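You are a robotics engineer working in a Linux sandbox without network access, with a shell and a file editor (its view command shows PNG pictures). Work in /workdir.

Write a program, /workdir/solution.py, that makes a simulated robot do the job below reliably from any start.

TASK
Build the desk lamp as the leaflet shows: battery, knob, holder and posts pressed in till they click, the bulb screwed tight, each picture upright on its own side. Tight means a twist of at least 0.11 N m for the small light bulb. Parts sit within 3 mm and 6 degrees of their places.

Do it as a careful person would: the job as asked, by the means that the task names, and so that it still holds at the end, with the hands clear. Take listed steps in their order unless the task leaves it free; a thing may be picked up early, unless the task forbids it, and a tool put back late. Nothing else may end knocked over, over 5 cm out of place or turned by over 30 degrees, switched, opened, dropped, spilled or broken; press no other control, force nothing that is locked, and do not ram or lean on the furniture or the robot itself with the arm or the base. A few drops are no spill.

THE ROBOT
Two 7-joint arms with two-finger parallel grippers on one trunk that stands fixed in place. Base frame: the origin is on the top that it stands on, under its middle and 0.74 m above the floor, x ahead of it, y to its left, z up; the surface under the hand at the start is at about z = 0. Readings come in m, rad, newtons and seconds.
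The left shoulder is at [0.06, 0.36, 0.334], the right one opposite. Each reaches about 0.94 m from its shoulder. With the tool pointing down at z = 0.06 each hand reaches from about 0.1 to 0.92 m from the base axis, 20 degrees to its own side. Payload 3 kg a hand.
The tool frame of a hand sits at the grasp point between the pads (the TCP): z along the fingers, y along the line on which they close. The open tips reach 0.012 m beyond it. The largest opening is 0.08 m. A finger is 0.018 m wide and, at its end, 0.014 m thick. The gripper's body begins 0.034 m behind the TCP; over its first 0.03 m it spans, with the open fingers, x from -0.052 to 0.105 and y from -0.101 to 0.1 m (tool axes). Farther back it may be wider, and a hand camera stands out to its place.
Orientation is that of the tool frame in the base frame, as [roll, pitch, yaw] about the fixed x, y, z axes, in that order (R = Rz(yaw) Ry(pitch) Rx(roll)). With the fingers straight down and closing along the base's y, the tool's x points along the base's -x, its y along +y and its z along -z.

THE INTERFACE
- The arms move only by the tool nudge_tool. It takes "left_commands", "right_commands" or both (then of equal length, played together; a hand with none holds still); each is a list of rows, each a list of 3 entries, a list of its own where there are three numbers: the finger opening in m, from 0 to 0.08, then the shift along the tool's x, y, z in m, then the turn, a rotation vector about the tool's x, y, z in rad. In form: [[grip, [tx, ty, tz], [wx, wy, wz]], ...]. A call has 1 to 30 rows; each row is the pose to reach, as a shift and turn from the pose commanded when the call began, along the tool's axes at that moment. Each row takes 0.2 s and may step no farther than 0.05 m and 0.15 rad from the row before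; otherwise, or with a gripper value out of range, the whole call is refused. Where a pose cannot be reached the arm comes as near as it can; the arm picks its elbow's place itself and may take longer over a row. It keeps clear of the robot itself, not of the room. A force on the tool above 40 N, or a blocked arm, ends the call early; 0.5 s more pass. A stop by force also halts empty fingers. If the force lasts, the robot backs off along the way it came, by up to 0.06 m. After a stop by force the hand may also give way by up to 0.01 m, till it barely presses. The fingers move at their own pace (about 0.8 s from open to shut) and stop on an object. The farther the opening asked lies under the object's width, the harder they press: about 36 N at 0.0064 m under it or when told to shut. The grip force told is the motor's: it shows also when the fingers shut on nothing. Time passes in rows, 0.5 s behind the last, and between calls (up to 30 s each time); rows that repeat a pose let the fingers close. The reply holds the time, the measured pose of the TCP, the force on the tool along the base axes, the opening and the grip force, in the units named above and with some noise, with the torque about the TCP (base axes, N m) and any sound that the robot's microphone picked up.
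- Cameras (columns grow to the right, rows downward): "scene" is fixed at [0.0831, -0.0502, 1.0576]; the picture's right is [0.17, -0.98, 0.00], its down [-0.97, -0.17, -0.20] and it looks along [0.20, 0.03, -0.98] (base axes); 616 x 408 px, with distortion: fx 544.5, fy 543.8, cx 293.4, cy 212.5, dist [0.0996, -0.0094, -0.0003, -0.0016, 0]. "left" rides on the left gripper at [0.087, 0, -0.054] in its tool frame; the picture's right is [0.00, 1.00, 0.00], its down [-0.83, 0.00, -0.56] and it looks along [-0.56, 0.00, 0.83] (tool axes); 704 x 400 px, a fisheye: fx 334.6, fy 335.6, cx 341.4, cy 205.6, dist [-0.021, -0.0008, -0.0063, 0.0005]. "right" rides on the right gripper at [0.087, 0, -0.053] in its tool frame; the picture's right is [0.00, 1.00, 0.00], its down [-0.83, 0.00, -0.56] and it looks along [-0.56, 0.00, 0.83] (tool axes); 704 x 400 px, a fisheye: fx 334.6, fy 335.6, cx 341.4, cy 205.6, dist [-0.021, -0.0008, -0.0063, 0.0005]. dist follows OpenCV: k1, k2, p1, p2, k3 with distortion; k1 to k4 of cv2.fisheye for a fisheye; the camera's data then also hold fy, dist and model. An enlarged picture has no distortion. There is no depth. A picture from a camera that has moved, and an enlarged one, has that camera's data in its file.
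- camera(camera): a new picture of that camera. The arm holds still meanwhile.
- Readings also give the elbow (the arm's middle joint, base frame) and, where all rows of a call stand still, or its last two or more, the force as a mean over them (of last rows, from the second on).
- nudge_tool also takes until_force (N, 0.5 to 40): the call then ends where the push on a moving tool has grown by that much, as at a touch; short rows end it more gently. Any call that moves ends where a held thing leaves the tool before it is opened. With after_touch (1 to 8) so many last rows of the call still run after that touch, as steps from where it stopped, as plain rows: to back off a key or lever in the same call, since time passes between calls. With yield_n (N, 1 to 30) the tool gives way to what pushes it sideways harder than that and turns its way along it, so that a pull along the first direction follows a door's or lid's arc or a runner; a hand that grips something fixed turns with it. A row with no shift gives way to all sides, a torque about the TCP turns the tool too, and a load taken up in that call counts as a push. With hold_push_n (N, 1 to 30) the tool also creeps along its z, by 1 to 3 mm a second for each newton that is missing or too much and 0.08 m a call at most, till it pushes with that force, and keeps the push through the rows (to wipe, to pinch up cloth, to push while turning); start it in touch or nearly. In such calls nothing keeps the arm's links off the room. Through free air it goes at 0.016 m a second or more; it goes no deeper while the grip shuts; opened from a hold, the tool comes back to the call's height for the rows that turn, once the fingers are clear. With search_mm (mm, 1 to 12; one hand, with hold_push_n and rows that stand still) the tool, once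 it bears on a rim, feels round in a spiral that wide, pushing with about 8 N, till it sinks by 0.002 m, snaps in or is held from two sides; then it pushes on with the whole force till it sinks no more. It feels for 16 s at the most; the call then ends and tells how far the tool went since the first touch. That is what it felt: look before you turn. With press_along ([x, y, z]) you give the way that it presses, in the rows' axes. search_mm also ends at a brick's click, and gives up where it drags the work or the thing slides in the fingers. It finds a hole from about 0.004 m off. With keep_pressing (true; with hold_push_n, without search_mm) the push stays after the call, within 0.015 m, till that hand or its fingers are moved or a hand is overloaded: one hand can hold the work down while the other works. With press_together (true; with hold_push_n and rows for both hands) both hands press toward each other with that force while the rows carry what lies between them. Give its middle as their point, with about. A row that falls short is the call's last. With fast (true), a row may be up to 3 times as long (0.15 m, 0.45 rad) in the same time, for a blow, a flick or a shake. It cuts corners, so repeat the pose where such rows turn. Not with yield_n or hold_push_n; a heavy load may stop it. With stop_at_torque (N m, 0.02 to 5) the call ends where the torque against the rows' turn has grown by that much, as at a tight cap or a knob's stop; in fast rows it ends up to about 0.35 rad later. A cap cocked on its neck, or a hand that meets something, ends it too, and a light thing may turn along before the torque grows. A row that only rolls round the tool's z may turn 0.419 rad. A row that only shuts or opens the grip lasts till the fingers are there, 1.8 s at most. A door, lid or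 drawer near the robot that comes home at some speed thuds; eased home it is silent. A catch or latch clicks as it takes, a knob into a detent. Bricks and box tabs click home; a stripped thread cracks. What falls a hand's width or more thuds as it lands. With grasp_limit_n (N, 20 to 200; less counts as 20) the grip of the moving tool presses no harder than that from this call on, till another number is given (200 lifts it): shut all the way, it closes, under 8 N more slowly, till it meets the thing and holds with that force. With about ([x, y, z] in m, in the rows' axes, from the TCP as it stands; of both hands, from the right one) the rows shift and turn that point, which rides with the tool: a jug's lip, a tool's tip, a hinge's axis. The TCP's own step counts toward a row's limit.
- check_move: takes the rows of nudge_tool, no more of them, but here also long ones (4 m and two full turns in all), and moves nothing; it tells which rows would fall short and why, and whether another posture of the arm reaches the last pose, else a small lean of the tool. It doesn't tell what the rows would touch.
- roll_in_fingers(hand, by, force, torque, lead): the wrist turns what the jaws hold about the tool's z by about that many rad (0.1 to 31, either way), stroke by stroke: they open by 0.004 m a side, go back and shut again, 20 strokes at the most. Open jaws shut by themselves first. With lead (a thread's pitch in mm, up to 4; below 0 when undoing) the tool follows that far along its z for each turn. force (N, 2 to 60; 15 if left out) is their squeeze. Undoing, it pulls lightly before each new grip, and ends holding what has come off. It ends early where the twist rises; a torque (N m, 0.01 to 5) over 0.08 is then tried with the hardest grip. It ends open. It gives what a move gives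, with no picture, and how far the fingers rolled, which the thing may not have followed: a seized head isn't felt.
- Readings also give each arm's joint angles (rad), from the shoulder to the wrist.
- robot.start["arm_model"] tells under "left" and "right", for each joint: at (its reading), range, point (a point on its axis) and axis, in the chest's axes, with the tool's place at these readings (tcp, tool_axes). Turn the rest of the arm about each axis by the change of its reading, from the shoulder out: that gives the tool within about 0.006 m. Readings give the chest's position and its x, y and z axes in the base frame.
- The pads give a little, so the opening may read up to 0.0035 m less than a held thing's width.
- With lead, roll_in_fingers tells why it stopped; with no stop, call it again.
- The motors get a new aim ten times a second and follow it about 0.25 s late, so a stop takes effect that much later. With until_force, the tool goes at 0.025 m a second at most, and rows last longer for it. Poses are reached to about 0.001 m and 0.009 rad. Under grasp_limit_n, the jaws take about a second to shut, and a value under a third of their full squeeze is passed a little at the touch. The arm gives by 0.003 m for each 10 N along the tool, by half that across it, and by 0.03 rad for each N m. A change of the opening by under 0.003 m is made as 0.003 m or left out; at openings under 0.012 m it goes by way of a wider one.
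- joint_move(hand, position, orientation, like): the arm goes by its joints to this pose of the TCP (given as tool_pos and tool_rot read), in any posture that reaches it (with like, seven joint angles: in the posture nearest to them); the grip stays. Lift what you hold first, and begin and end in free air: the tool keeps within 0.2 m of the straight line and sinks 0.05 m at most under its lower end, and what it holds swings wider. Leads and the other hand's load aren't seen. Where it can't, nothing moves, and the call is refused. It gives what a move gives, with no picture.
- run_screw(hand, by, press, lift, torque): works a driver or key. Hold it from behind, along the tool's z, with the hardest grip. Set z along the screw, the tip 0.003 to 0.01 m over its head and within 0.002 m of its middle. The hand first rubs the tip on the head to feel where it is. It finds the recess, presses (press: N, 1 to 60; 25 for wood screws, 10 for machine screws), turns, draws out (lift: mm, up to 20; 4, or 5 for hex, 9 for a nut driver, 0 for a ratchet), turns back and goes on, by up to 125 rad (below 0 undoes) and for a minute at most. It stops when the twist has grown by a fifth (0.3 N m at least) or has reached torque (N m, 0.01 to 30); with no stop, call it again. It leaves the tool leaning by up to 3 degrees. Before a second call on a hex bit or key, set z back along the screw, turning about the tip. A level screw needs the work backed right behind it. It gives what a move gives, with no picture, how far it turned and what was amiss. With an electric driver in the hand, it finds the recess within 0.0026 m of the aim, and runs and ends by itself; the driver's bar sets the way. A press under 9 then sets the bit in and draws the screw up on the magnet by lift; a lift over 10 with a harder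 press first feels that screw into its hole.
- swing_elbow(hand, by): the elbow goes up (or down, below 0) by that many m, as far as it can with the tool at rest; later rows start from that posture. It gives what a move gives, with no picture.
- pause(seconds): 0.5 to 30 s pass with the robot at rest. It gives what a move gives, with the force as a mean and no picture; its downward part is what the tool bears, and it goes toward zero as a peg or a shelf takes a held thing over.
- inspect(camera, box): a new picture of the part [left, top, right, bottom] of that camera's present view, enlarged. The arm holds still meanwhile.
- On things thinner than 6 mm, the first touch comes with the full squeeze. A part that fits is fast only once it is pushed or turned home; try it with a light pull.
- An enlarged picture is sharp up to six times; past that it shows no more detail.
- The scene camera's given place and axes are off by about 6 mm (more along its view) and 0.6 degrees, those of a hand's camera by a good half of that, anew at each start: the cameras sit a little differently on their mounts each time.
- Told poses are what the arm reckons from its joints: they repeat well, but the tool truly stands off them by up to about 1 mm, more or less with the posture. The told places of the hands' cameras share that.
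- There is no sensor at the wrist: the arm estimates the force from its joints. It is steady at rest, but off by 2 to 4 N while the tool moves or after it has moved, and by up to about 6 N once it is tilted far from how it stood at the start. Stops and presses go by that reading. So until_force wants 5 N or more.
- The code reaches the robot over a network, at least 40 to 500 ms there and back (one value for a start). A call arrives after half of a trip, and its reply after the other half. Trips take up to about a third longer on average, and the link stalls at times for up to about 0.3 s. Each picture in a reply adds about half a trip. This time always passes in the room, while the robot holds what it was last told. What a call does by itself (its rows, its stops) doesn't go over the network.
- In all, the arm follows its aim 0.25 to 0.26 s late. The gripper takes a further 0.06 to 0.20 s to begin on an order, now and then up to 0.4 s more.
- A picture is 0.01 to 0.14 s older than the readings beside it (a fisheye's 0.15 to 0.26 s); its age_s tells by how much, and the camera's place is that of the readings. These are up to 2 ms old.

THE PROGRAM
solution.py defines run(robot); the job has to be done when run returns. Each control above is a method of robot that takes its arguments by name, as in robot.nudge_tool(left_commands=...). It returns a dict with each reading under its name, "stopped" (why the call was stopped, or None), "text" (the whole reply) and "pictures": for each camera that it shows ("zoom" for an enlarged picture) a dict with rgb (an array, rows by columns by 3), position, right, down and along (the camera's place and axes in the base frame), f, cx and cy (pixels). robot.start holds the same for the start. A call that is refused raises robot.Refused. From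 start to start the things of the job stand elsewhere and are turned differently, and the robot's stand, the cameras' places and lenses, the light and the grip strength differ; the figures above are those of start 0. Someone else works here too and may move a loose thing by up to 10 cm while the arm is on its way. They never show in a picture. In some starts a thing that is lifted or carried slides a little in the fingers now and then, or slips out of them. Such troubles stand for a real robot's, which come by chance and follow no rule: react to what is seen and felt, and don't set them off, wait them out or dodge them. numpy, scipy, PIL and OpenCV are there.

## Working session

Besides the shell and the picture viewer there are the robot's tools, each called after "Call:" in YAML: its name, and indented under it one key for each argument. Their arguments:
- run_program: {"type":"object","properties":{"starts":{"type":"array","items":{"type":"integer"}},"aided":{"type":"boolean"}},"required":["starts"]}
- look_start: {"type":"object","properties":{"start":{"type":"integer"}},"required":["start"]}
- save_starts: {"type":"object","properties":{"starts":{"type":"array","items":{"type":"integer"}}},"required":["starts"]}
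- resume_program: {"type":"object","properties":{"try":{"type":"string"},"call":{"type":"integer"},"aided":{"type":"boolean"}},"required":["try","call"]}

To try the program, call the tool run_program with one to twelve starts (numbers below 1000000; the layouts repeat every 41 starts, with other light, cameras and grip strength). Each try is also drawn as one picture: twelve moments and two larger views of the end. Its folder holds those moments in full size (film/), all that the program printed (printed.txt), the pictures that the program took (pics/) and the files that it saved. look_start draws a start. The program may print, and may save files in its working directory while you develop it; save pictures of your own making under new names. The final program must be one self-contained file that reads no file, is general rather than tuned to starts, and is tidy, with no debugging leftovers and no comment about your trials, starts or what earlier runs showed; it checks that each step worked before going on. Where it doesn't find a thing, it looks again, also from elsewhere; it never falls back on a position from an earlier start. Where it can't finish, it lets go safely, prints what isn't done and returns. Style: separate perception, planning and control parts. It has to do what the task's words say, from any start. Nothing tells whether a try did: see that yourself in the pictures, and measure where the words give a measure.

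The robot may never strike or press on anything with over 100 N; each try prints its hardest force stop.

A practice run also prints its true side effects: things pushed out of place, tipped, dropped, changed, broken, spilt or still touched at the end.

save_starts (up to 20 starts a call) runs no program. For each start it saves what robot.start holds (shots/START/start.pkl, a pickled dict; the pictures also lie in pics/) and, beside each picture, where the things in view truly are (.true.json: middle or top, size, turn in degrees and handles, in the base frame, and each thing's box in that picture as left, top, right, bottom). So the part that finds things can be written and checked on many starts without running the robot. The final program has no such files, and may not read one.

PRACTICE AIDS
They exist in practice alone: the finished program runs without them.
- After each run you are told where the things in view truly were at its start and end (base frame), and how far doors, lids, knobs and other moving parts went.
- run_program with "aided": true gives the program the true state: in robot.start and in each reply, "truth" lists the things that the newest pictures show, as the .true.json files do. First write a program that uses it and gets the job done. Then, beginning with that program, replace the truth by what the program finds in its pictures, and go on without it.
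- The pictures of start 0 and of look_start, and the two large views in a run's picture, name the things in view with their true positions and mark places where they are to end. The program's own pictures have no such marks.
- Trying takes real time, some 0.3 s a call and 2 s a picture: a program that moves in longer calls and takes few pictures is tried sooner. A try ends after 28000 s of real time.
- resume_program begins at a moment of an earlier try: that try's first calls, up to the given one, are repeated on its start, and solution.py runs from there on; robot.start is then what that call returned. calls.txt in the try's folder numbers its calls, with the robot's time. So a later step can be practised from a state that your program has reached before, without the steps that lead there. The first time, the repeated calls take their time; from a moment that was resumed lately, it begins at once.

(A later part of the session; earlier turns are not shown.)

```bash
cd /workdir/dev; cat p5_plan.py
```

```text
# ======================================================================================
# Planning: the robot's body, the room it has, postures and routes
# ======================================================================================

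def spheres(first, last, radius, count):
    """A row of spheres (x, y, z, radius) from one point to another, given in mm."""
    return np.c_[np.linspace(first, last, count), np.full(count, radius)] * MM


def finger_spheres(opening):
    one = np.vstack([spheres((x, y, 7), (x, y, -6), 5, 3) for x in (-4.2, 4.2) for y in (5, 9)]
                    + [spheres((x, 15, -14), (x, 21, -33), 7, 4) for x in (-4, 4)])
    one[:, 1] += opening / 2
    return np.vstack([one, one * (1, -1, 1, 1)])


PALM_SPHERES = np.vstack(
    [spheres((x, -91, -47), (x, 91, -47), 14, 15) for x in (-7, 7)]
    + [spheres((0, -83, z), (0, 83, z), 24, 9) for z in (-62, -84)]
    + [spheres((-41, y, -60), (-41, y, -79), 14, 3) for y in (-6, 6)]
    + [spheres((88, y, -55), (95, y, -62), 21, 2) for y in (-3, 3)]
    + [spheres((30, 0, -94), (72, 0, -71), 10, 5), spheres((0, -76, -122), (0, 76, -122), 30, 7),
       spheres((0, 0, -135), (0, 0, -240), 50, 5)])


def hand_spheres(opening):
    return np.vstack([finger_spheres(opening), PALM_SPHERES])


def thing_spheres(thing):
    """Spheres that fill a thing's bulk."""
    parts = []
    for corners in thing.shape.bulk:
        low, high = corners.min(0), corners.max(0)
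        radius = (high - low).min() / 2
        grid = [np.linspace(a + radius, b - radius, 1 + math.ceil((b - a - 2 * radius) / max(radius, 0.012) - 1e-6))
                for a, b in zip(low, high)]
        centres = apply(thing.pose, np.stack(np.meshgrid(*grid), -1).reshape(-1, 3))
        parts.append(np.c_[centres, np.full(len(centres), 1.2 * radius)])
    return np.vstack(parts)


def carry(poses, balls):
    """Spheres given in a frame, for each of that frame's poses: n x spheres x 4."""
    centres = balls[:, :3] @ poses[:, :3, :3].transpose(0, 2, 1) + poses[:, None, :3, 3]
    return np.concatenate([centres, np.broadcast_to(balls[:, 3:], centres.shape[:2] + (1,))], 2)


def room_to_boxes(balls, boxes, enough=0.05):
    """For each set of spheres the least distance to the boxes (pose, corners), up to `enough`."""
    flat = balls.reshape(-1, 4)
    low, high = flat[:, :3] - flat[:, 3:] - enough, flat[:, :3] + flat[:, 3:] + enough
    room = np.full(len(flat), enough)
    for pose, corners in boxes:
        placed = apply(pose, corners)
        near = np.flatnonzero(low[:, 2] < placed[:, 2].max())
        near = near[((low[near] < placed.max(0)) & (high[near] > placed.min(0))).all(1)]
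        local = apply(inv(pose), flat[near, :3])
        beyond = np.maximum(corners.min(0) - local, local - corners.max(0))
        distance = np.linalg.norm(np.maximum(beyond, 0), axis=1) + np.minimum(beyond.max(1), 0)
        room[near] = np.minimum(room[near], distance - flat[near, 3])
    return room.reshape(balls.shape[:2]).min(1)


def room_between(a, b):
    """For each pair of sets of spheres (or one set against many) the least distance."""
    square = ((a[..., :3] ** 2).sum(-1)[..., None] + (b[..., :3] ** 2).sum(-1)[..., None, :]
              - 2 * a[..., :3] @ np.swapaxes(b[..., :3], -1, -2))
    return (np.sqrt(np.maximum(square, 0)) - a[..., 3:] - b[..., None, :, 3]).min((-1, -2))


class Chain:
    """Kinematics and bulk of one arm, from the model that the robot tells."""

    ELBOW_ROLLS = (0.0, 0.5, -0.5, 1.0, -1.0)
    JOINT_MARGIN = 0.07

    def __init__(self, start, hand):
        model = start["arm_model"][hand]
        chest = np.array(start["chest position"])
        self.at = np.array(model["at"])
        self.low, self.high = np.array(model["range"]).T
        self.points = np.array(model["point"]) + chest
        self.axes = unit(np.array(model["axis"]))
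        self.tool = shift(*(np.array(model["tcp"]) + chest))
        self.tool[:3, :3] = Rotation.from_matrix(np.array(model["tool_axes"]).T).as_matrix()
        self.cross = np.cross(np.eye(3), self.axes[:, None, :])
        self.shoulder = self.points[0]
        self.link_of, self.balls = self._link_spheres()

    def _link_spheres(self):
        point, axis = self.points, self.axes
        inward = -np.sign(self.shoulder[1]) * axis[5]
        upper = unit(point[2] - point[1])
        fore = axis[4] * np.sign(axis[4] @ (point[4] - point[3]))
        knee = point[4] - fore * (fore @ (point[4] - point[3]))
        rows = [(0, point[1] - 0.065 * axis[1], point[1] + 0.065 * axis[1], 0.07, 3),
                (1, point[1] + 0.08 * upper, point[2] - 0.05 * upper, 0.072, 3),
                (2, point[3] - 0.055 * axis[3], point[3] + 0.055 * axis[3], 0.074, 3),
                (3, knee + 0.04 * fore, knee + 0.19 * fore, 0.074, 3),
                (4, point[4] - 0.17 * fore + 0.045 * inward, point[4] + 0.085 * inward, 0.06, 4),
                (4, point[4] - 0.005 * inward, point[4] + 0.03 * inward, 0.066, 2)]
        return (np.concatenate([np.full(count, link) for link, _, _, _, count in rows]),
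                np.vstack([np.c_[np.linspace(a, b, count), np.full(count, r)] for _, a, b, r, count in rows]))

    def links(self, q):
        """How each of the seven links is displaced at the postures q (n x 7): n x 7 x 4 x 4."""
        angle = (np.atleast_2d(q) - self.at)[..., None, None]
        rot = np.eye(3) + np.sin(angle) * self.cross + (1 - np.cos(angle)) * (self.cross @ self.cross)
        out = np.zeros(angle.shape[:2] + (4, 4))
        out[..., :3, :3] = rot
        out[..., :3, 3] = self.points - (rot @ self.points[..., None])[..., 0]
        out[..., 3, 3] = 1
        for j in range(1, 7):
            out[:, j] = out[:, j - 1] @ out[:, j]
        return out

    def tool_at(self, q):
        return self.links(q)[:, 6] @ self.tool

    def spheres_at(self, q):
        links = self.links(q)[:, self.link_of]
        centres = (links[..., :3, :3] @ self.balls[:, :3, None])[..., 0] + links[..., :3, 3]
        return np.concatenate([centres, np.broadcast_to(self.balls[:, 3:], centres.shape[:2] + (1,))], 2)

    def solve(self, goals, seeds):
        """Postures for the tool poses, from the seeds and with their third joints kept; and which are valid."""
        q = np.array(np.broadcast_to(seeds, (len(goals), 7)))
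        low, high = self.low + self.JOINT_MARGIN, self.high - self.JOINT_MARGIN
        todo = np.arange(len(q))
        for _ in range(25):
            links = self.links(q[todo])
            tool = links[:, 6] @ self.tool
            rot = Rotation.from_matrix(goals[todo, :3, :3] @ tool[:, :3, :3].transpose(0, 2, 1)).as_rotvec()
            miss = np.c_[goals[todo, :3, 3] - tool[:, :3, 3], 0.3 * rot]
            axes = (links[..., :3, :3] @ self.axes[..., None])[..., 0]
            points = (links[..., :3, :3] @ self.points[..., None])[..., 0] + links[..., :3, 3]
            jac = np.concatenate([np.cross(axes, tool[:, None, :3, 3] - points), 0.3 * axes], 2)
            jac[:, 2] = 0
            step = (jac @ np.linalg.solve(jac.transpose(0, 2, 1) @ jac + 1e-4 * np.eye(6), miss[..., None]))[..., 0]
            q[todo] += step * np.minimum(1, 0.5 / (np.abs(step).max(1, keepdims=True) + 1e-9))
            q[:, :6] = np.clip(q[:, :6], low[:6], high[:6])
            todo = todo[np.linalg.norm(miss, axis=1) > 3e-4]
            if not len(todo):
                break
        valid = np.ones(len(q), bool)
        valid[todo] = False
        return q, valid

    def follow(self, paths, roll):
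        """Postures along short tool paths (n x k x 4 x 4) with the given third joint; and which are valid."""
        away = paths[:, 0, :3, 3] - 0.2 * paths[:, 0, :3, 2] - self.shoulder
        q = np.tile([0.0, -0.1, roll, 2.3, 0.0, 0.95, 0.0], (len(paths), 1))
        q[:, 0] = self.axes[0, 2] * np.arctan2(away[:, 1], away[:, 0]) - 0.8 * roll
        twist = self.tool_at(q)[:, :3, :3].transpose(0, 2, 1) @ paths[:, 0, :3, :3]
        q[:, 6] = (self.axes[6] @ self.tool[:3, 2]) * np.arctan2(twist[:, 1, 0] - twist[:, 0, 1],
                                                                 twist[:, 0, 0] + twist[:, 1, 1])
        postures, valid = np.zeros(paths.shape[:2] + (7,)), np.ones(len(paths), bool)
        middle = (self.low[6] + self.high[6]) / 2
        for k in range(paths.shape[1]):
            if valid.any():
                q[valid], valid[valid] = self.solve(paths[valid, k], q[valid])
            if k == 0:
                q[:, 6] = middle + (q[:, 6] - middle + math.pi) % (2 * math.pi) - math.pi
            postures[:, k] = q
        valid &= (np.abs(postures[..., 6] - middle) < self.high[6] - middle - 2 * self.JOINT_MARGIN).all(1)
        return postures, valid & (np.abs(np.diff(postures, axis=1)).max((1, 2), initial=0) < 0.9)

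    def roll_to(self, q, angle):
        """The turn about the tool's z that brings the wrist to an angle from the middle of its range."""
        return angle - (self.axes[6] @ self.tool[:3, 2]) * (q[6] - (self.low[6] + self.high[6]) / 2)

    def strain(self, q):
        """How awkward postures are: near the joints' ends, or with the elbow or wrist rolled."""
        to_end = np.minimum(q - self.low, self.high - q)
        return np.maximum(0, 1 - to_end / 0.4).sum(-1) + 0.5 * np.abs(q[..., 2]) + 0.15 * np.abs(q[..., 4])


class World:
    """Where things are believed to be, by name, and the bounds of the work top.

    `carriers` tells, for a part that sits in the stand, the rack or the base, which of them it moves with;
    `astray` names the things that have to be looked for again."""

    def __init__(self, shoulders):
        self.things, self.carriers, self.astray = {}, {}, set()
        self.right_wall, self.back_wall = -0.52, 0.75
        self.mounts = [box(100, 100, (0, 90)), box((-100, 84), 62, (88, 125)), box((-100, 28), 50, (0, 900)),
                       box((-250, 60), 260, (780, 1000))]
        self.mounts += [b + (x / MM, y / MM, 0) for x, y, _ in shoulders
                        for b in (box((-160, 72), 190, (0, 25)), box((-150, 66), 150, (0, 150)), box(120, 120, (0, 300)))]

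    def put(self, name, thing, carrier=None):
        self.things[name], self.carriers[name] = thing, carrier

    def take(self, name):
        self.things.pop(name, None)
        self.carriers.pop(name, None)

    def riders(self, name):
        return [rider for rider, carrier in self.carriers.items() if carrier == name]

    def move(self, name, pose):
        motion = pose @ inv(self.things[name].pose)
        for each in (name, *self.riders(name)):
            self.things[each] = Thing(self.things[each].shape, motion @ self.things[each].pose)

    def whole(self, name):
        """A thing with all that rides on it."""
        return joined(*[self.things[each] for each in (name, *self.riders(name))])

    def others(self, *names):
        return [thing for name, thing in self.things.items() if name not in names]

    def walls(self):
        return [(np.eye(4), box(4, (self.right_wall - 1, self.right_wall), 4)),
                (np.eye(4), box((self.back_wall, self.back_wall + 1), 4, 4))]

    def boxes(self, skip=()):
        return (self.walls() + [(np.eye(4), b * MM) for b in self.mounts]
                + [(thing.pose, b) for thing in self.others(*skip) for b in thing.shape.bulk])


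@dataclass
class Route:
    """Straight up by `rise`, by the joints through the postures `stops`, then straight down by `fall`."""
    rise: float
    stops: list
    fall: float


def joint_span(a, b):
    """How far an arm goes between two postures; the wrist's joints count for less."""
    return np.abs((b - a) * (1, 1, 1, 1, 0.6, 0.6, 0.3)).max()


def detour(start, goal, free, lures):
    """Grows ways from both ends toward the postures `lures` till two of them meet; returns the stops, or None."""
    trees = [[start]], [[goal]]
    for lure, side in itertools.product(lures, (0, 1)):
        way = min(trees[side], key=lambda way: joint_span(way[-1], lure))
        tip = way[-1] + (lure - way[-1]) * min(1, 0.3 / joint_span(way[-1], lure))
        if not free(way[-1], tip):
            continue
        trees[side].append([*way, tip])
        rest = min(trees[1 - side], key=lambda way: joint_span(way[-1], tip))
        if free(tip, rest[-1]):
            way, stops = [*way, tip, *rest[::-1]][::-1 if side else 1], []
            while len(way) > 1:
                way = way[next((k for k in range(len(way) - 1, 1, -1) if free(way[0], way[k])), 1):]
                stops.append(way[0])
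            return stops
    return None


class Planner:
    """Judges tool poses and postures for one arm against the world and the other arm."""

    TABLE_GAP, CRUISING = 0.5 * MM, 0.185

    def __init__(self, world, chains):
        self.world, self.chains = world, chains
        self.homes = {hand: chain.follow((shift(0.33, 0.95 * chain.shoulder[1], 0.47) @ FINGERS_DOWN)[None, None], 0.0)[0][0, 0]
                      for hand, chain in chains.items()}

    def headroom(self, poses, balls):
        """How much lower than the tool poses a hand could go over the table."""
        placed = carry(poses, balls)
        return (placed[..., 2] - 1.15 * placed[..., 3]).min(1) - self.TABLE_GAP

    def hand_room(self, poses, balls, skip=()):
        """The room round a hand at tool poses; below zero where it meets a thing or the table."""
        height = self.headroom(poses, balls)
        return np.where(height < 0, height, room_to_boxes(carry(poses, balls), self.world.boxes(skip)))

    def body(self, hand, q, balls):
        chain = self.chains[hand]
        return np.concatenate([chain.spheres_at(q), carry(chain.tool_at(q), balls)], 1)

    def arm_room(self, hand, q, other):
        """The room round an arm's links and wrist; `other` is the other arm's spheres, or None."""
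        chain = self.chains[hand]
        body = self.body(hand, q, PALM_SPHERES[::2])
        links = body[:, :len(chain.balls)]
        room = np.minimum(room_to_boxes(links[:, chain.link_of >= 2], self.world.boxes()),
                          room_to_boxes(links, self.world.walls()))
        room = np.minimum(room, (links[..., 2] - links[..., 3]).min(1))
        room = np.minimum(room, room_between(body[:, len(chain.balls) - 2:], links[:, chain.link_of <= 1]))
        return room if other is None else np.minimum(room, room_between(body, other) - 0.01)

    def postures(self, hand, paths, other=None):
        """The best postures along each short tool path, and their cost (infinite where there are none)."""
        chain = self.chains[hand]
        best, cost = np.zeros(paths.shape[:2] + (7,)), np.full(len(paths), np.inf)
        for roll in chain.ELBOW_ROLLS:
            todo = np.flatnonzero(cost > 0.5 * abs(roll) + 0.3)
            if not len(todo):
                break
            q, valid = chain.follow(paths[todo], roll)
            todo, q = todo[valid], q[valid]
            if len(todo):
                room = self.arm_room(hand, q.reshape(-1, 7), other).reshape(q.shape[:2]).min(1)
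                price = np.where(room > 0.004, chain.strain(q).max(1) + np.maximum(0, 1 - room / 0.03), np.inf)
                better = price < cost[todo]
                best[todo[better]], cost[todo[better]] = q[better], price[better]
        return best, cost

    def route(self, hand, start, goal, balls, other):
        """A free way between two postures that passes high over the table, or None."""
        chain = self.chains[hand]

        def height(q):
            placed = carry(chain.tool_at(q), balls)
            return (placed[..., 2] - placed[..., 3]).min(1)

        def room(q):
            placed = carry(chain.tool_at(q), balls)
            around = np.minimum(room_to_boxes(placed, self.world.boxes()), room_between(placed, other))
            return np.minimum(around, self.arm_room(hand, q, other) + 0.008)

        def column(q, up_to):
            """How far the tool can rise straight from a posture toward a height, and its posture there."""
            rises = np.arange(0, max(up_to - height(q)[0], 0) + 0.02, 0.02)
            raised, valid = chain.solve(np.array([shift(z=rise) for rise in rises]) @ chain.tool_at(q), q)
            rooms = room(raised)
            valid &= (rooms > min(rooms[0] - 0.003, 0.012)) & (np.abs(raised[:, 6] - q[6]) < 0.3)
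            last = max(int(np.argmin(np.r_[valid, False])) - 1, 0)
            return float(rises[last]), raised[last]

        def judge(*ends):
            """A test for legs of a way between two postures, which allows for the little room that those may have."""
            had, floor = room(np.array(ends)), min(height(np.array(ends)).min(), self.CRUISING) - 0.03

            def free(a, b):
                q = np.linspace(a, b, 3 + int(joint_span(a, b) / 0.025))
                wanted = np.minimum(0.02, (had - 0.002 + 0.04 * np.abs(q[:, None] - ends).max(2)).min(1))
                return (height(q) > floor).all() and (room(q) > wanted).all()
            return free

        if np.abs(goal - start).max() < 0.15 and judge(start, goal)(start, goal):
            return Route(0.0, [goal], 0.0)
        home = self.homes[hand]
        columns = [(*column(start, up_to), *column(goal, up_to)) for up_to in self.CRUISING + np.array([0, 0.09, 0.18, -0.1])]
        for via, (rise, first, fall, last) in itertools.product(([], [home]), columns):
            if all(map(judge(first, last), [first, *via], [*via, last])):
                return Route(rise, [*via, last], fall)
        scatter = np.random.default_rng(0).normal(size=(250, 7)) * (0.6, 0.5, 0.4, 0.5, 0.6, 0.5, 1.0)
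        lures = np.clip((start + goal + home) / 3 + scatter, chain.low + 0.2, chain.high - 0.2)
        for rise, first, fall, last in columns[::3]:
            if stops := detour(first, last, judge(first, last), lures):
                return Route(rise, stops, fall)
        return None
```

```bash
cd /workdir/dev; cat p6_moves.py
```

```text
# ======================================================================================
# Planning: the parts, how each may be held, and the way from where it lies to its seat
# ======================================================================================

@dataclass
class Grasp:
    """The tool's pose in a part's frame, the part's width between the pads, and the cost of a poor hold."""
    pose: np.ndarray
    width: float
    handicap: float = 0.0

    @property
    def opening(self):
        return min(self.width + 0.011, 0.08)

    @property
    def gape(self):
        """The opening at which the fingers leave the camera a clear view of the part."""
        return max(self.opening, 0.06)


@dataclass
class Part:
    """`seats` are equally right poses on the base; the part first meets its place `entry` above them.

    Once in the mouth, it is drawn back along its x by `draw`, so that what juts out ahead clears the rim."""
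    name: str
    shape: Shape
    seats: list
    grasps: list
    entry: float
    fit: str = "loose"
    draw: float = 0.0


def pinches(height, width, turns, pitches, rolls=(0,), yaw=0, back=0, handicap=0.0):
    """Grasps at a height on a part's axis: turned about it in steps, pitched, rolled and drawn back (mm, degrees)."""
    return [Grasp(shift(z=height * MM) @ turn(z=math.radians(yaw + 360 * k / turns)) @ FINGERS_DOWN
                  @ turn(y=math.radians(pitch)) @ turn(z=math.radians(roll)) @ shift(z=-back * MM), width * MM, handicap)
            for k in range(turns) for pitch in pitches for roll in rolls]


def seats(x, y, z, turns, yaw=0.0):
    return [flat_pose(x * MM, y * MM, yaw + 2 * math.pi * k / turns, z * MM) for k in range(turns)]


def panel(name, x, y):
    by_edges = [grasp for height in (50, 30, 70) for grasp in pinches(height, 71, 2, (90, -90), yaw=90, back=9)]
    return Part(name, PANELS[name], seats(x, LAMP_AXIS_Y + y, DECK, 2, math.pi / 2 if x else 0.0),
                pinches(100, 3, 2, (0, 15, -15)) + by_edges, 110 * MM, "slide")


SIDEWAYS, UPSIDE_DOWN = (60, 75, 90, 105, 120, -60, -75, -90, -105, -120), (180, 160, -160)
POST_NAMES = [f"post {k + 1}" for k in range(4)]
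STEPS = [
    Part("battery", BATTERY, seats(CLIP_X, CONTROLS_Y, DECK, 1),
         pinches(14, 26.5, 2, (0, 10, -10, 20, -20, 30)) + pinches(17.5, 48.5, 2, (0, 12, -12, 25), yaw=90)
         + pinches(22, 26.5, 2, (0,), handicap=4.0) + pinches(7, 48.5, 2, UPSIDE_DOWN + SIDEWAYS, yaw=90, back=4),
         9 * MM, "click", 2.4 * MM),
    Part("knob", KNOB, seats(SHAFT_X, CONTROLS_Y, 24.5, 12),
         pinches(14, 23.6, 12, (0, 25, -20)) + pinches(3, 23.6, 12, UPSIDE_DOWN + SIDEWAYS), 11 * MM, "click"),
    Part("holder", HOLDER, seats(0, LAMP_AXIS_Y, DECK, 4),
         pinches(23, 28, 24, (0,)) + pinches(0, 28, 24, UPSIDE_DOWN + SIDEWAYS) + pinches(13, 28, 24, SIDEWAYS)
         + pinches(7.5, 37, 24, (90,), (90, -90)), 11 * MM, "click"),
    Part("bulb", BULB, seats(0, LAMP_AXIS_Y, DECK + 10.7, 12),
         pinches(46, 35, 12, (0,)) + pinches(7, 13.4, 24, SIDEWAYS) + pinches(43.5, 35, 24, SIDEWAYS, (0, 20, -20)), 15 * MM, "screw"),
    *[Part(name, POST, seats(x, y, DECK, 4), pinches(100, 16, 4, (0, 15, -15))
           + [grasp for height in (55, 30, 70) for grasp in pinches(height, 16, 4, SIDEWAYS)], 11 * MM, "click")
      for name, (x, y) in zip(POST_NAMES, POST_HOLES)],
    panel("tree", 0, 40), panel("rocket", -40, 0), panel("star", 40, 0), panel("heart", 0, -40),
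    Part("roof", ROOF, seats(0, LAMP_AXIS_Y, DECK + 110, 4), pinches(19.5, 18, 12, (0, 25, -20)), 9 * MM)]


@dataclass
class Reach:
    """A way for a hand to bring a grasp to a part's pose, or to `short` over it.

    The arm goes by its joints to `posture`, where the tool stands at `before`, and then straight on."""
    hand: str
    grasp: Grasp
    pose: np.ndarray
    before: np.ndarray
    short: float = 0.0
    posture: np.ndarray = None
    cost: float = math.inf

    @property
    def tool(self):
        return shift(z=self.short) @ self.pose @ self.grasp.pose


@dataclass
class Choice:
    """A reach to pick a part up, with the cost of the whole way to its seat and the changes of grasp on that way."""
    reach: Reach = None
    cost: float = math.inf
    changes: float = math.inf


def cheapest(options):
    return min(options, key=lambda option: option.cost, default=None)


def camera_pose(target, distance, azimuth, slant):
    """A camera that faces the target along the azimuth, slanted from straight down."""
    return shift(*target) @ turn(z=azimuth) @ turn(y=-slant) @ shift(z=distance) @ FINGERS_DOWN @ turn(z=math.pi / 2)


class Tactics:
    """Chooses grasps, seats, places to hand a part over or to lay it down, and places to look from."""

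    STAND_OFF, HOVER, STROKE = 0.06, 0.035, 1.9
    LENS = np.array([0.087, 0.0, -0.054])

    def __init__(self, planner):
        self.planner, self.world = planner, planner.world
        self.parked = {hand: planner.body(hand, planner.homes[hand], hand_spheres(0.08))[0] for hand in HANDS}
        self.tried = []

    def dislike(self, hand, tool):
        """The cost of reaching over to the other arm's side, and of doing again what has failed before."""
        across = -np.sign(self.planner.chains[hand].shoulder[1]) * tool[1, 3]
        repeats = sum(failed.hand == hand and np.abs(failed.tool - tool).max() < 0.05 for failed in self.tried)
        return 10 * max(0.0, across - 0.08) + 1.5 * repeats

    def feasible(self, reaches, skip=(), alone=True):
        """Those of the reaches that are free, with their postures and costs filled in."""
        out = []
        for reach in reaches:
            reach.cost = math.inf
        for hand, width in sorted({(reach.hand, reach.grasp.width) for reach in reaches}):
            group = [reach for reach in reaches if (reach.hand, reach.grasp.width) == (hand, width)]
            balls = np.vstack([hand_spheres(group[0].grasp.opening), finger_spheres(width)])
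            paths = np.array([np.linspace(reach.before, reach.tool, 5) for reach in group])
            room = self.planner.hand_room(paths.reshape(-1, 4, 4), balls, skip).reshape(-1, 5).min(1)
            free = np.flatnonzero(room > 0.5 * MM)
            postures, costs = self.planner.postures(hand, paths[free, ::2], self.parked[OTHER[hand]] if alone else None)
            for k, posture, cost in zip(free, postures, costs):
                group[k].posture = posture[0]
                group[k].cost = cost + 1.5 * max(0.0, 1 - room[k] / 0.012) + self.dislike(hand, group[k].tool)
            out += [reach for reach in group if math.isfinite(reach.cost)]
        return sorted(out, key=lambda reach: reach.cost)

    def hidden_share(self, eye, thing):
        """How much of a thing is hidden from the eye by others."""
        points = (thing.corners + thing.middle) / 2
        return np.any([other.hides(eye, points) for other in self.world.others() if other.pose is not thing.pose], axis=0).mean()

    def lift_needed(self, tool, grasp, ground=0.0):
        """By how much the open fingers at a tool pose have to be raised to clear the ground."""
        return max(0.0, ground + 0.3 * MM - self.planner.headroom(tool[None], finger_spheres(grasp.opening))[0])

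    def picks(self, part, pose):
        """The ways to take hold of a part that rests at a pose, the fingers drawn back where the ground is near."""
        reaches, lowest = [], apply(pose, part.shape.points)[:, 2].min()
        for grasp in part.grasps:
            tool = pose @ grasp.pose
            if tool[2, 2] > -0.8 or abs(tool[2, 1]) > 0.35:
                continue
            back = self.lift_needed(tool, grasp, lowest + MM if lowest > 0.01 else 0.0) / -tool[2, 2]
            if back < min(0.008, 0.0105 - apply(inv(grasp.pose), part.shape.points)[:, 2].min()):
                grasp = replace(grasp, pose=grasp.pose @ shift(z=-back))
                reaches += [Reach(hand, grasp, pose, pose @ grasp.pose @ shift(z=-self.STAND_OFF)) for hand in HANDS]
        reaches = self.feasible(reaches, [part.name])
        for reach in reaches:
            reach.cost += 2.5 * lean_of(reach.tool @ FINGERS_DOWN) + reach.grasp.handicap
            reach.cost += 2 * self.hidden_share(apply(reach.before, self.LENS), Thing(part.shape, pose))
        return sorted(reaches, key=lambda reach: reach.cost)

    def seatings(self, part, hand, grasps):
        """The ways in which a hand could seat the part by one of the grasps, or set it in to be pressed home."""
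        upright = [grasp for grasp in grasps if lean_of(grasp.pose @ FINGERS_DOWN) < 0.6]
        poses = [self.world.things["base"].pose @ seat for seat in part.seats]
        reaches = self.feasible([Reach(hand, grasp, pose, shift(z=part.entry + self.HOVER) @ pose @ grasp.pose, short)
                                 for grasp in upright for pose in poses
                                 for short in ((0.0, part.entry - 0.003) if part.fit == "click" else (0.0,))], [part.name])
        for reach in reaches:
            reach.cost += (4 if part.fit == "screw" else 1) * lean_of(reach.tool @ FINGERS_DOWN) + 3 * (reach.short > 0)
        return sorted(reaches, key=lambda reach: reach.cost)

    def backdrop(self, reach, end):
        """The tool pose nearest to a reach's start at which the camera sees a point of the load against bare table."""
        eye = apply(reach.before, self.LENS)
        rays = apply(reach.before, end + box(0.04, 0.008, 0)) - eye
        behind = np.linspace(eye + rays, eye + rays * eye[2] / -rays[:, 2:], 12).reshape(-1, 3)
        steps = np.arange(-0.18, 0.19, 0.03)
        shifts = np.array([shift(x, y) for x in steps for y in steps])
        bare = room_to_boxes(carry(shifts, np.c_[behind, np.full(len(behind), 0.012)]), self.world.boxes()) > 0
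        raised = reach.before @ inv(reach.grasp.pose)
        options = self.feasible([Reach(reach.hand, reach.grasp, by @ raised, reach.before) for by in shifts[bare]])
        best = min(options, key=lambda option: option.cost + 30 * gap(option.tool, reach.before)[0], default=None)
        return best.tool if best else reach.before

    def stroke(self, hand, joints, axis, opening):
        """A free arc through which a hand can turn about its own axis.

        Returns the angle at which it begins, counted from the tool pose `axis`, and its length."""
        middle = self.planner.chains[hand].roll_to(joints, 0.0)
        angles = np.arange(np.clip(middle - 1.6, -3.0, 0), max(middle + 1.4, 0.01), 0.05)
        room = self.planner.hand_room(axis @ np.array([turn(z=a) for a in angles]), hand_spheres(opening), ["bulb"])
        blocked = angles[room < min(0.004, room[np.argmin(np.abs(angles))])]
        first, last = max(blocked[blocked < 0] + 0.05, default=angles[0]), min(blocked[blocked > 0] - 0.05, default=angles[-1])
        length = float(np.clip(last - first, 0.1, self.STROKE))
        return max(first, min(middle - length / 2, last - length)), length

    def clearance(self, one, other):
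        """The least room between two hands on one part, as each of them comes to its grasp, shuts, opens and leaves."""
        shut, swept = [], []
        for grasp in (one, other):
            path = np.array([grasp.pose @ shift(z=-back) for back in np.linspace(0, self.STAND_OFF, 6)])
            shut.append(carry(path[:1], hand_spheres(grasp.width))[0])
            swept.append(np.vstack([*carry(path, finger_spheres(grasp.opening)), *carry(path[-1:], finger_spheres(grasp.gape))]))
        return min(room_between(shut[0], np.vstack([shut[1], swept[1]])), room_between(shut[1], swept[0]))

    def partners(self, held, grasps):
        """Those grasps that the other hand can come to while the part is held by `held`, with the room at its palm."""
        giver = carry(held.pose[None], hand_spheres(held.opening))[0]
        rooms = [(grasp, room_between(carry(grasp.pose[None], PALM_SPHERES), giver)[0]) for grasp in grasps]
        return [(grasp, room) for grasp, room in rooms if room > 0.005 and self.clearance(held, grasp) > 3 * MM]

    def final_grasps(self, part):
        """For each hand, the part's grasps by which it could seat it."""
        return {hand: list({id(r.grasp): r.grasp for r in self.seatings(part, hand, part.grasps)}.values()) for hand in HANDS}

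    def pick(self, part, pose, finals):
        """The best way to pick a part up, going by what it takes from there to its seat."""
        best = Choice()
        for reach in self.picks(part, pose) if any(finals.values()) else []:
            if best.cost < reach.cost:
                break
            if seating := cheapest(self.seatings(part, reach.hand, [reach.grasp])):
                choice = Choice(reach, reach.cost + seating.cost, 0)
            elif partners := self.partners(reach.grasp, finals[OTHER[reach.hand]]):
                choice = Choice(reach, reach.cost + 4 - 30 * min(max(room for _, room in partners), 0.025), 1)
            else:
                choice = Choice(reach, reach.cost + 8, 2) if self.world.carriers.get(part.name) is None else best
            best = cheapest([best, choice])
        return best

    def meeting(self, part, giver, held, finals):
        """Where two hands can pass a part: the giver's reach and the taker's, or None."""
        taker = OTHER[giver]
        places = [shift(x, y, z) @ turn(z=yaw) @ turn(y=tilt) for z in (0.17, 0.23, 0.3) for x in (0.3, 0.38, 0.46)
                  for y in (-0.06, 0.06) for yaw in (0, 0.5, -0.5) for tilt in (0, -0.4)]
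        partners = self.partners(held, finals[taker])
        for grasp, _ in sorted(partners, key=lambda p: -min(p[1], 0.025) - 0.02 * abs(p[0].pose[:3, 1] @ held.pose[:3, 1]))[:3]:
            along = {giver: held.pose[:3, 2], taker: grasp.pose[:3, 2]}
            across = unit(along["right"] - along["left"])
            ahead = unit(np.cross(across, 1e-3 * held.pose[:3, 0] - along["right"] - along["left"]))
            frame = shift(*grasp.pose[:3, 3])
            frame[:3, :3] = np.c_[ahead, across, np.cross(ahead, across)]
            pairs = [[Reach(hand, g, place @ inv(frame), place @ inv(frame) @ g.pose @ shift(z=-self.STAND_OFF))
                      for hand, g in ((giver, held), (taker, grasp))] for place in places]
            self.feasible([reach for pair in pairs for reach in pair], [part.name], alone=False)
            for give, take in sorted(pairs, key=lambda pair: pair[0].cost + pair[1].cost + 5 * pair[1].tool[2, 3]):
                if math.isfinite(give.cost + take.cost) and self._apart(give, take):
                    return give, take
        return None

    def _apart(self, *reaches):
        """Whether two arms keep their links off each other at the ends of their reaches."""
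        bodies, links = [], []
        for reach in reaches:
            chain = self.planner.chains[reach.hand]
            q = chain.solve(reach.tool[None], reach.posture)[0]
            bodies.append(self.planner.body(reach.hand, q, PALM_SPHERES))
            links.append(chain.spheres_at(q))
        return min(room_between(links[0], bodies[1])[0], room_between(links[1], bodies[0])[0]) > 0.03

    def laying(self, part, hand, held, poses):
        """The ways to lay the held part down at one of the poses, or to let it go just over it."""
        reaches = [Reach(hand, held, pose, shift(z=self.HOVER) @ pose @ held.pose, self.lift_needed(pose @ held.pose, held))
                   for pose in poses]
        return self.feasible([reach for reach in reaches if reach.short < 0.008], [part.name])

    def free_spots(self, part):
        """Places on the table with room for the part, the best first."""
        spots = np.array([(x, y, 0.012, 0.0) for x in np.arange(0.16, 0.58, 0.03) for y in np.arange(-0.3, 0.36, 0.03)])
        room = room_to_boxes(spots[:, None], self.world.boxes([part.name]), 0.2) - part.shape.radius
        merit = np.minimum(room, 0.06) - 0.1 * np.linalg.norm(spots[:, :2] - (0.36, 0.0), axis=1)
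        return [spots[k, :2] for k in np.argsort(-merit) if room[k] > 0.008]

    def resting_place(self, part, hand, held, finals):
        """A free place on the table from which the held part can be taken further, or None."""
        spins = np.array([turn(z=k * math.pi / 12) for k in range(24)])
        rests = (np.array(TUMBLES[part.shape])[:, None] @ spins).reshape(-1, 4, 4)
        rests = rests[np.abs((rests[:, 2, :3] @ part.shape.points.T).min(1) + rests[:, 2, 3]) < 0.3 * MM]
        steepest = rests[np.argmin((rests @ held.pose)[:, 2, 2])]
        rests = [turn(z=k * math.pi / 4) @ steepest for k in range(8) if (steepest @ held.pose)[2, 2] < -0.75]
        for spot in self.free_spots(part)[:12]:
            poses = [shift(*(spot - apply(rest, part.shape.middle)[:2])) @ rest for rest in rests]
            for reach in self.laying(part, hand, held, poses):
                if self.pick(part, reach.pose, finals).changes < 2:
                    return reach
        return None

    def shove(self, part):
        """A push of open fingers on a side of the base that makes room to fit the part.

        Returns the reach to the push's start and the shift of the base, or None."""
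        world, lamp = self.world, ["base", *self.world.riders("base")]
        base, options = world.things["base"], []
        for distance, side in itertools.product((0.025, 0.05, 0.075, 0.1), range(4)):
            facing, (depth, breadth) = turn(z=side * math.pi / 2), np.roll(BASE.high[:2], side)
            way = (base.pose @ facing)[:3, 0]
            sweep = np.array([shift(*way * distance * share) for share in np.linspace(0.3, 1.1, 5)])
            if room_to_boxes(carry(sweep, thing_spheres(base)), world.boxes(lamp)).min() < 0.002:
                continue
            grasps = [Grasp(facing @ shift(-depth - 0.018, along, 0.018) @ turn(z=flip) @ FINGERS_DOWN, 0.08)
                      for along in np.linspace(-1, 1, 5) * (breadth - 0.055) for flip in (0, math.pi)]
            starts = self.feasible([Reach(hand, grasp, base.pose, shift(z=0.06) @ base.pose @ grasp.pose)
                                    for hand in HANDS for grasp in grasps])
            pushes = [Reach(start.hand, start.grasp, shift(*way * (distance + 0.009)) @ base.pose, start.tool) for start in starts]
            if self.feasible(pushes, lamp):
                start, push = min(zip(starts, pushes), key=lambda pair: pair[0].cost + pair[1].cost)
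                world.move("base", shift(*way * distance) @ base.pose)
                options.append((self.pick(part, world.things[part.name].pose, self.final_grasps(part)).cost
                                + 0.3 * push.cost + 10 * distance, start, way * distance))
                world.move("base", base.pose)
        cost, *best = min(options, key=lambda option: option[0], default=(math.inf,))
        return best if math.isfinite(cost) else None

    def vantages(self, hand, cameras, mount, balls, other=None):
        """Those camera poses that the hand can take up, as (cost, camera pose, posture)."""
        tools, other = np.array(cameras) @ inv(mount), self.parked[OTHER[hand]] if other is None else other
        free = np.flatnonzero((self.planner.hand_room(tools, balls) > 0.03) & (room_between(carry(tools, balls), other) > 0.05))
        postures, costs = self.planner.postures(hand, tools[free, None], other)
        return [(cost, cameras[k], q[0]) for k, q, cost in zip(free, postures, costs) if math.isfinite(cost)]
```

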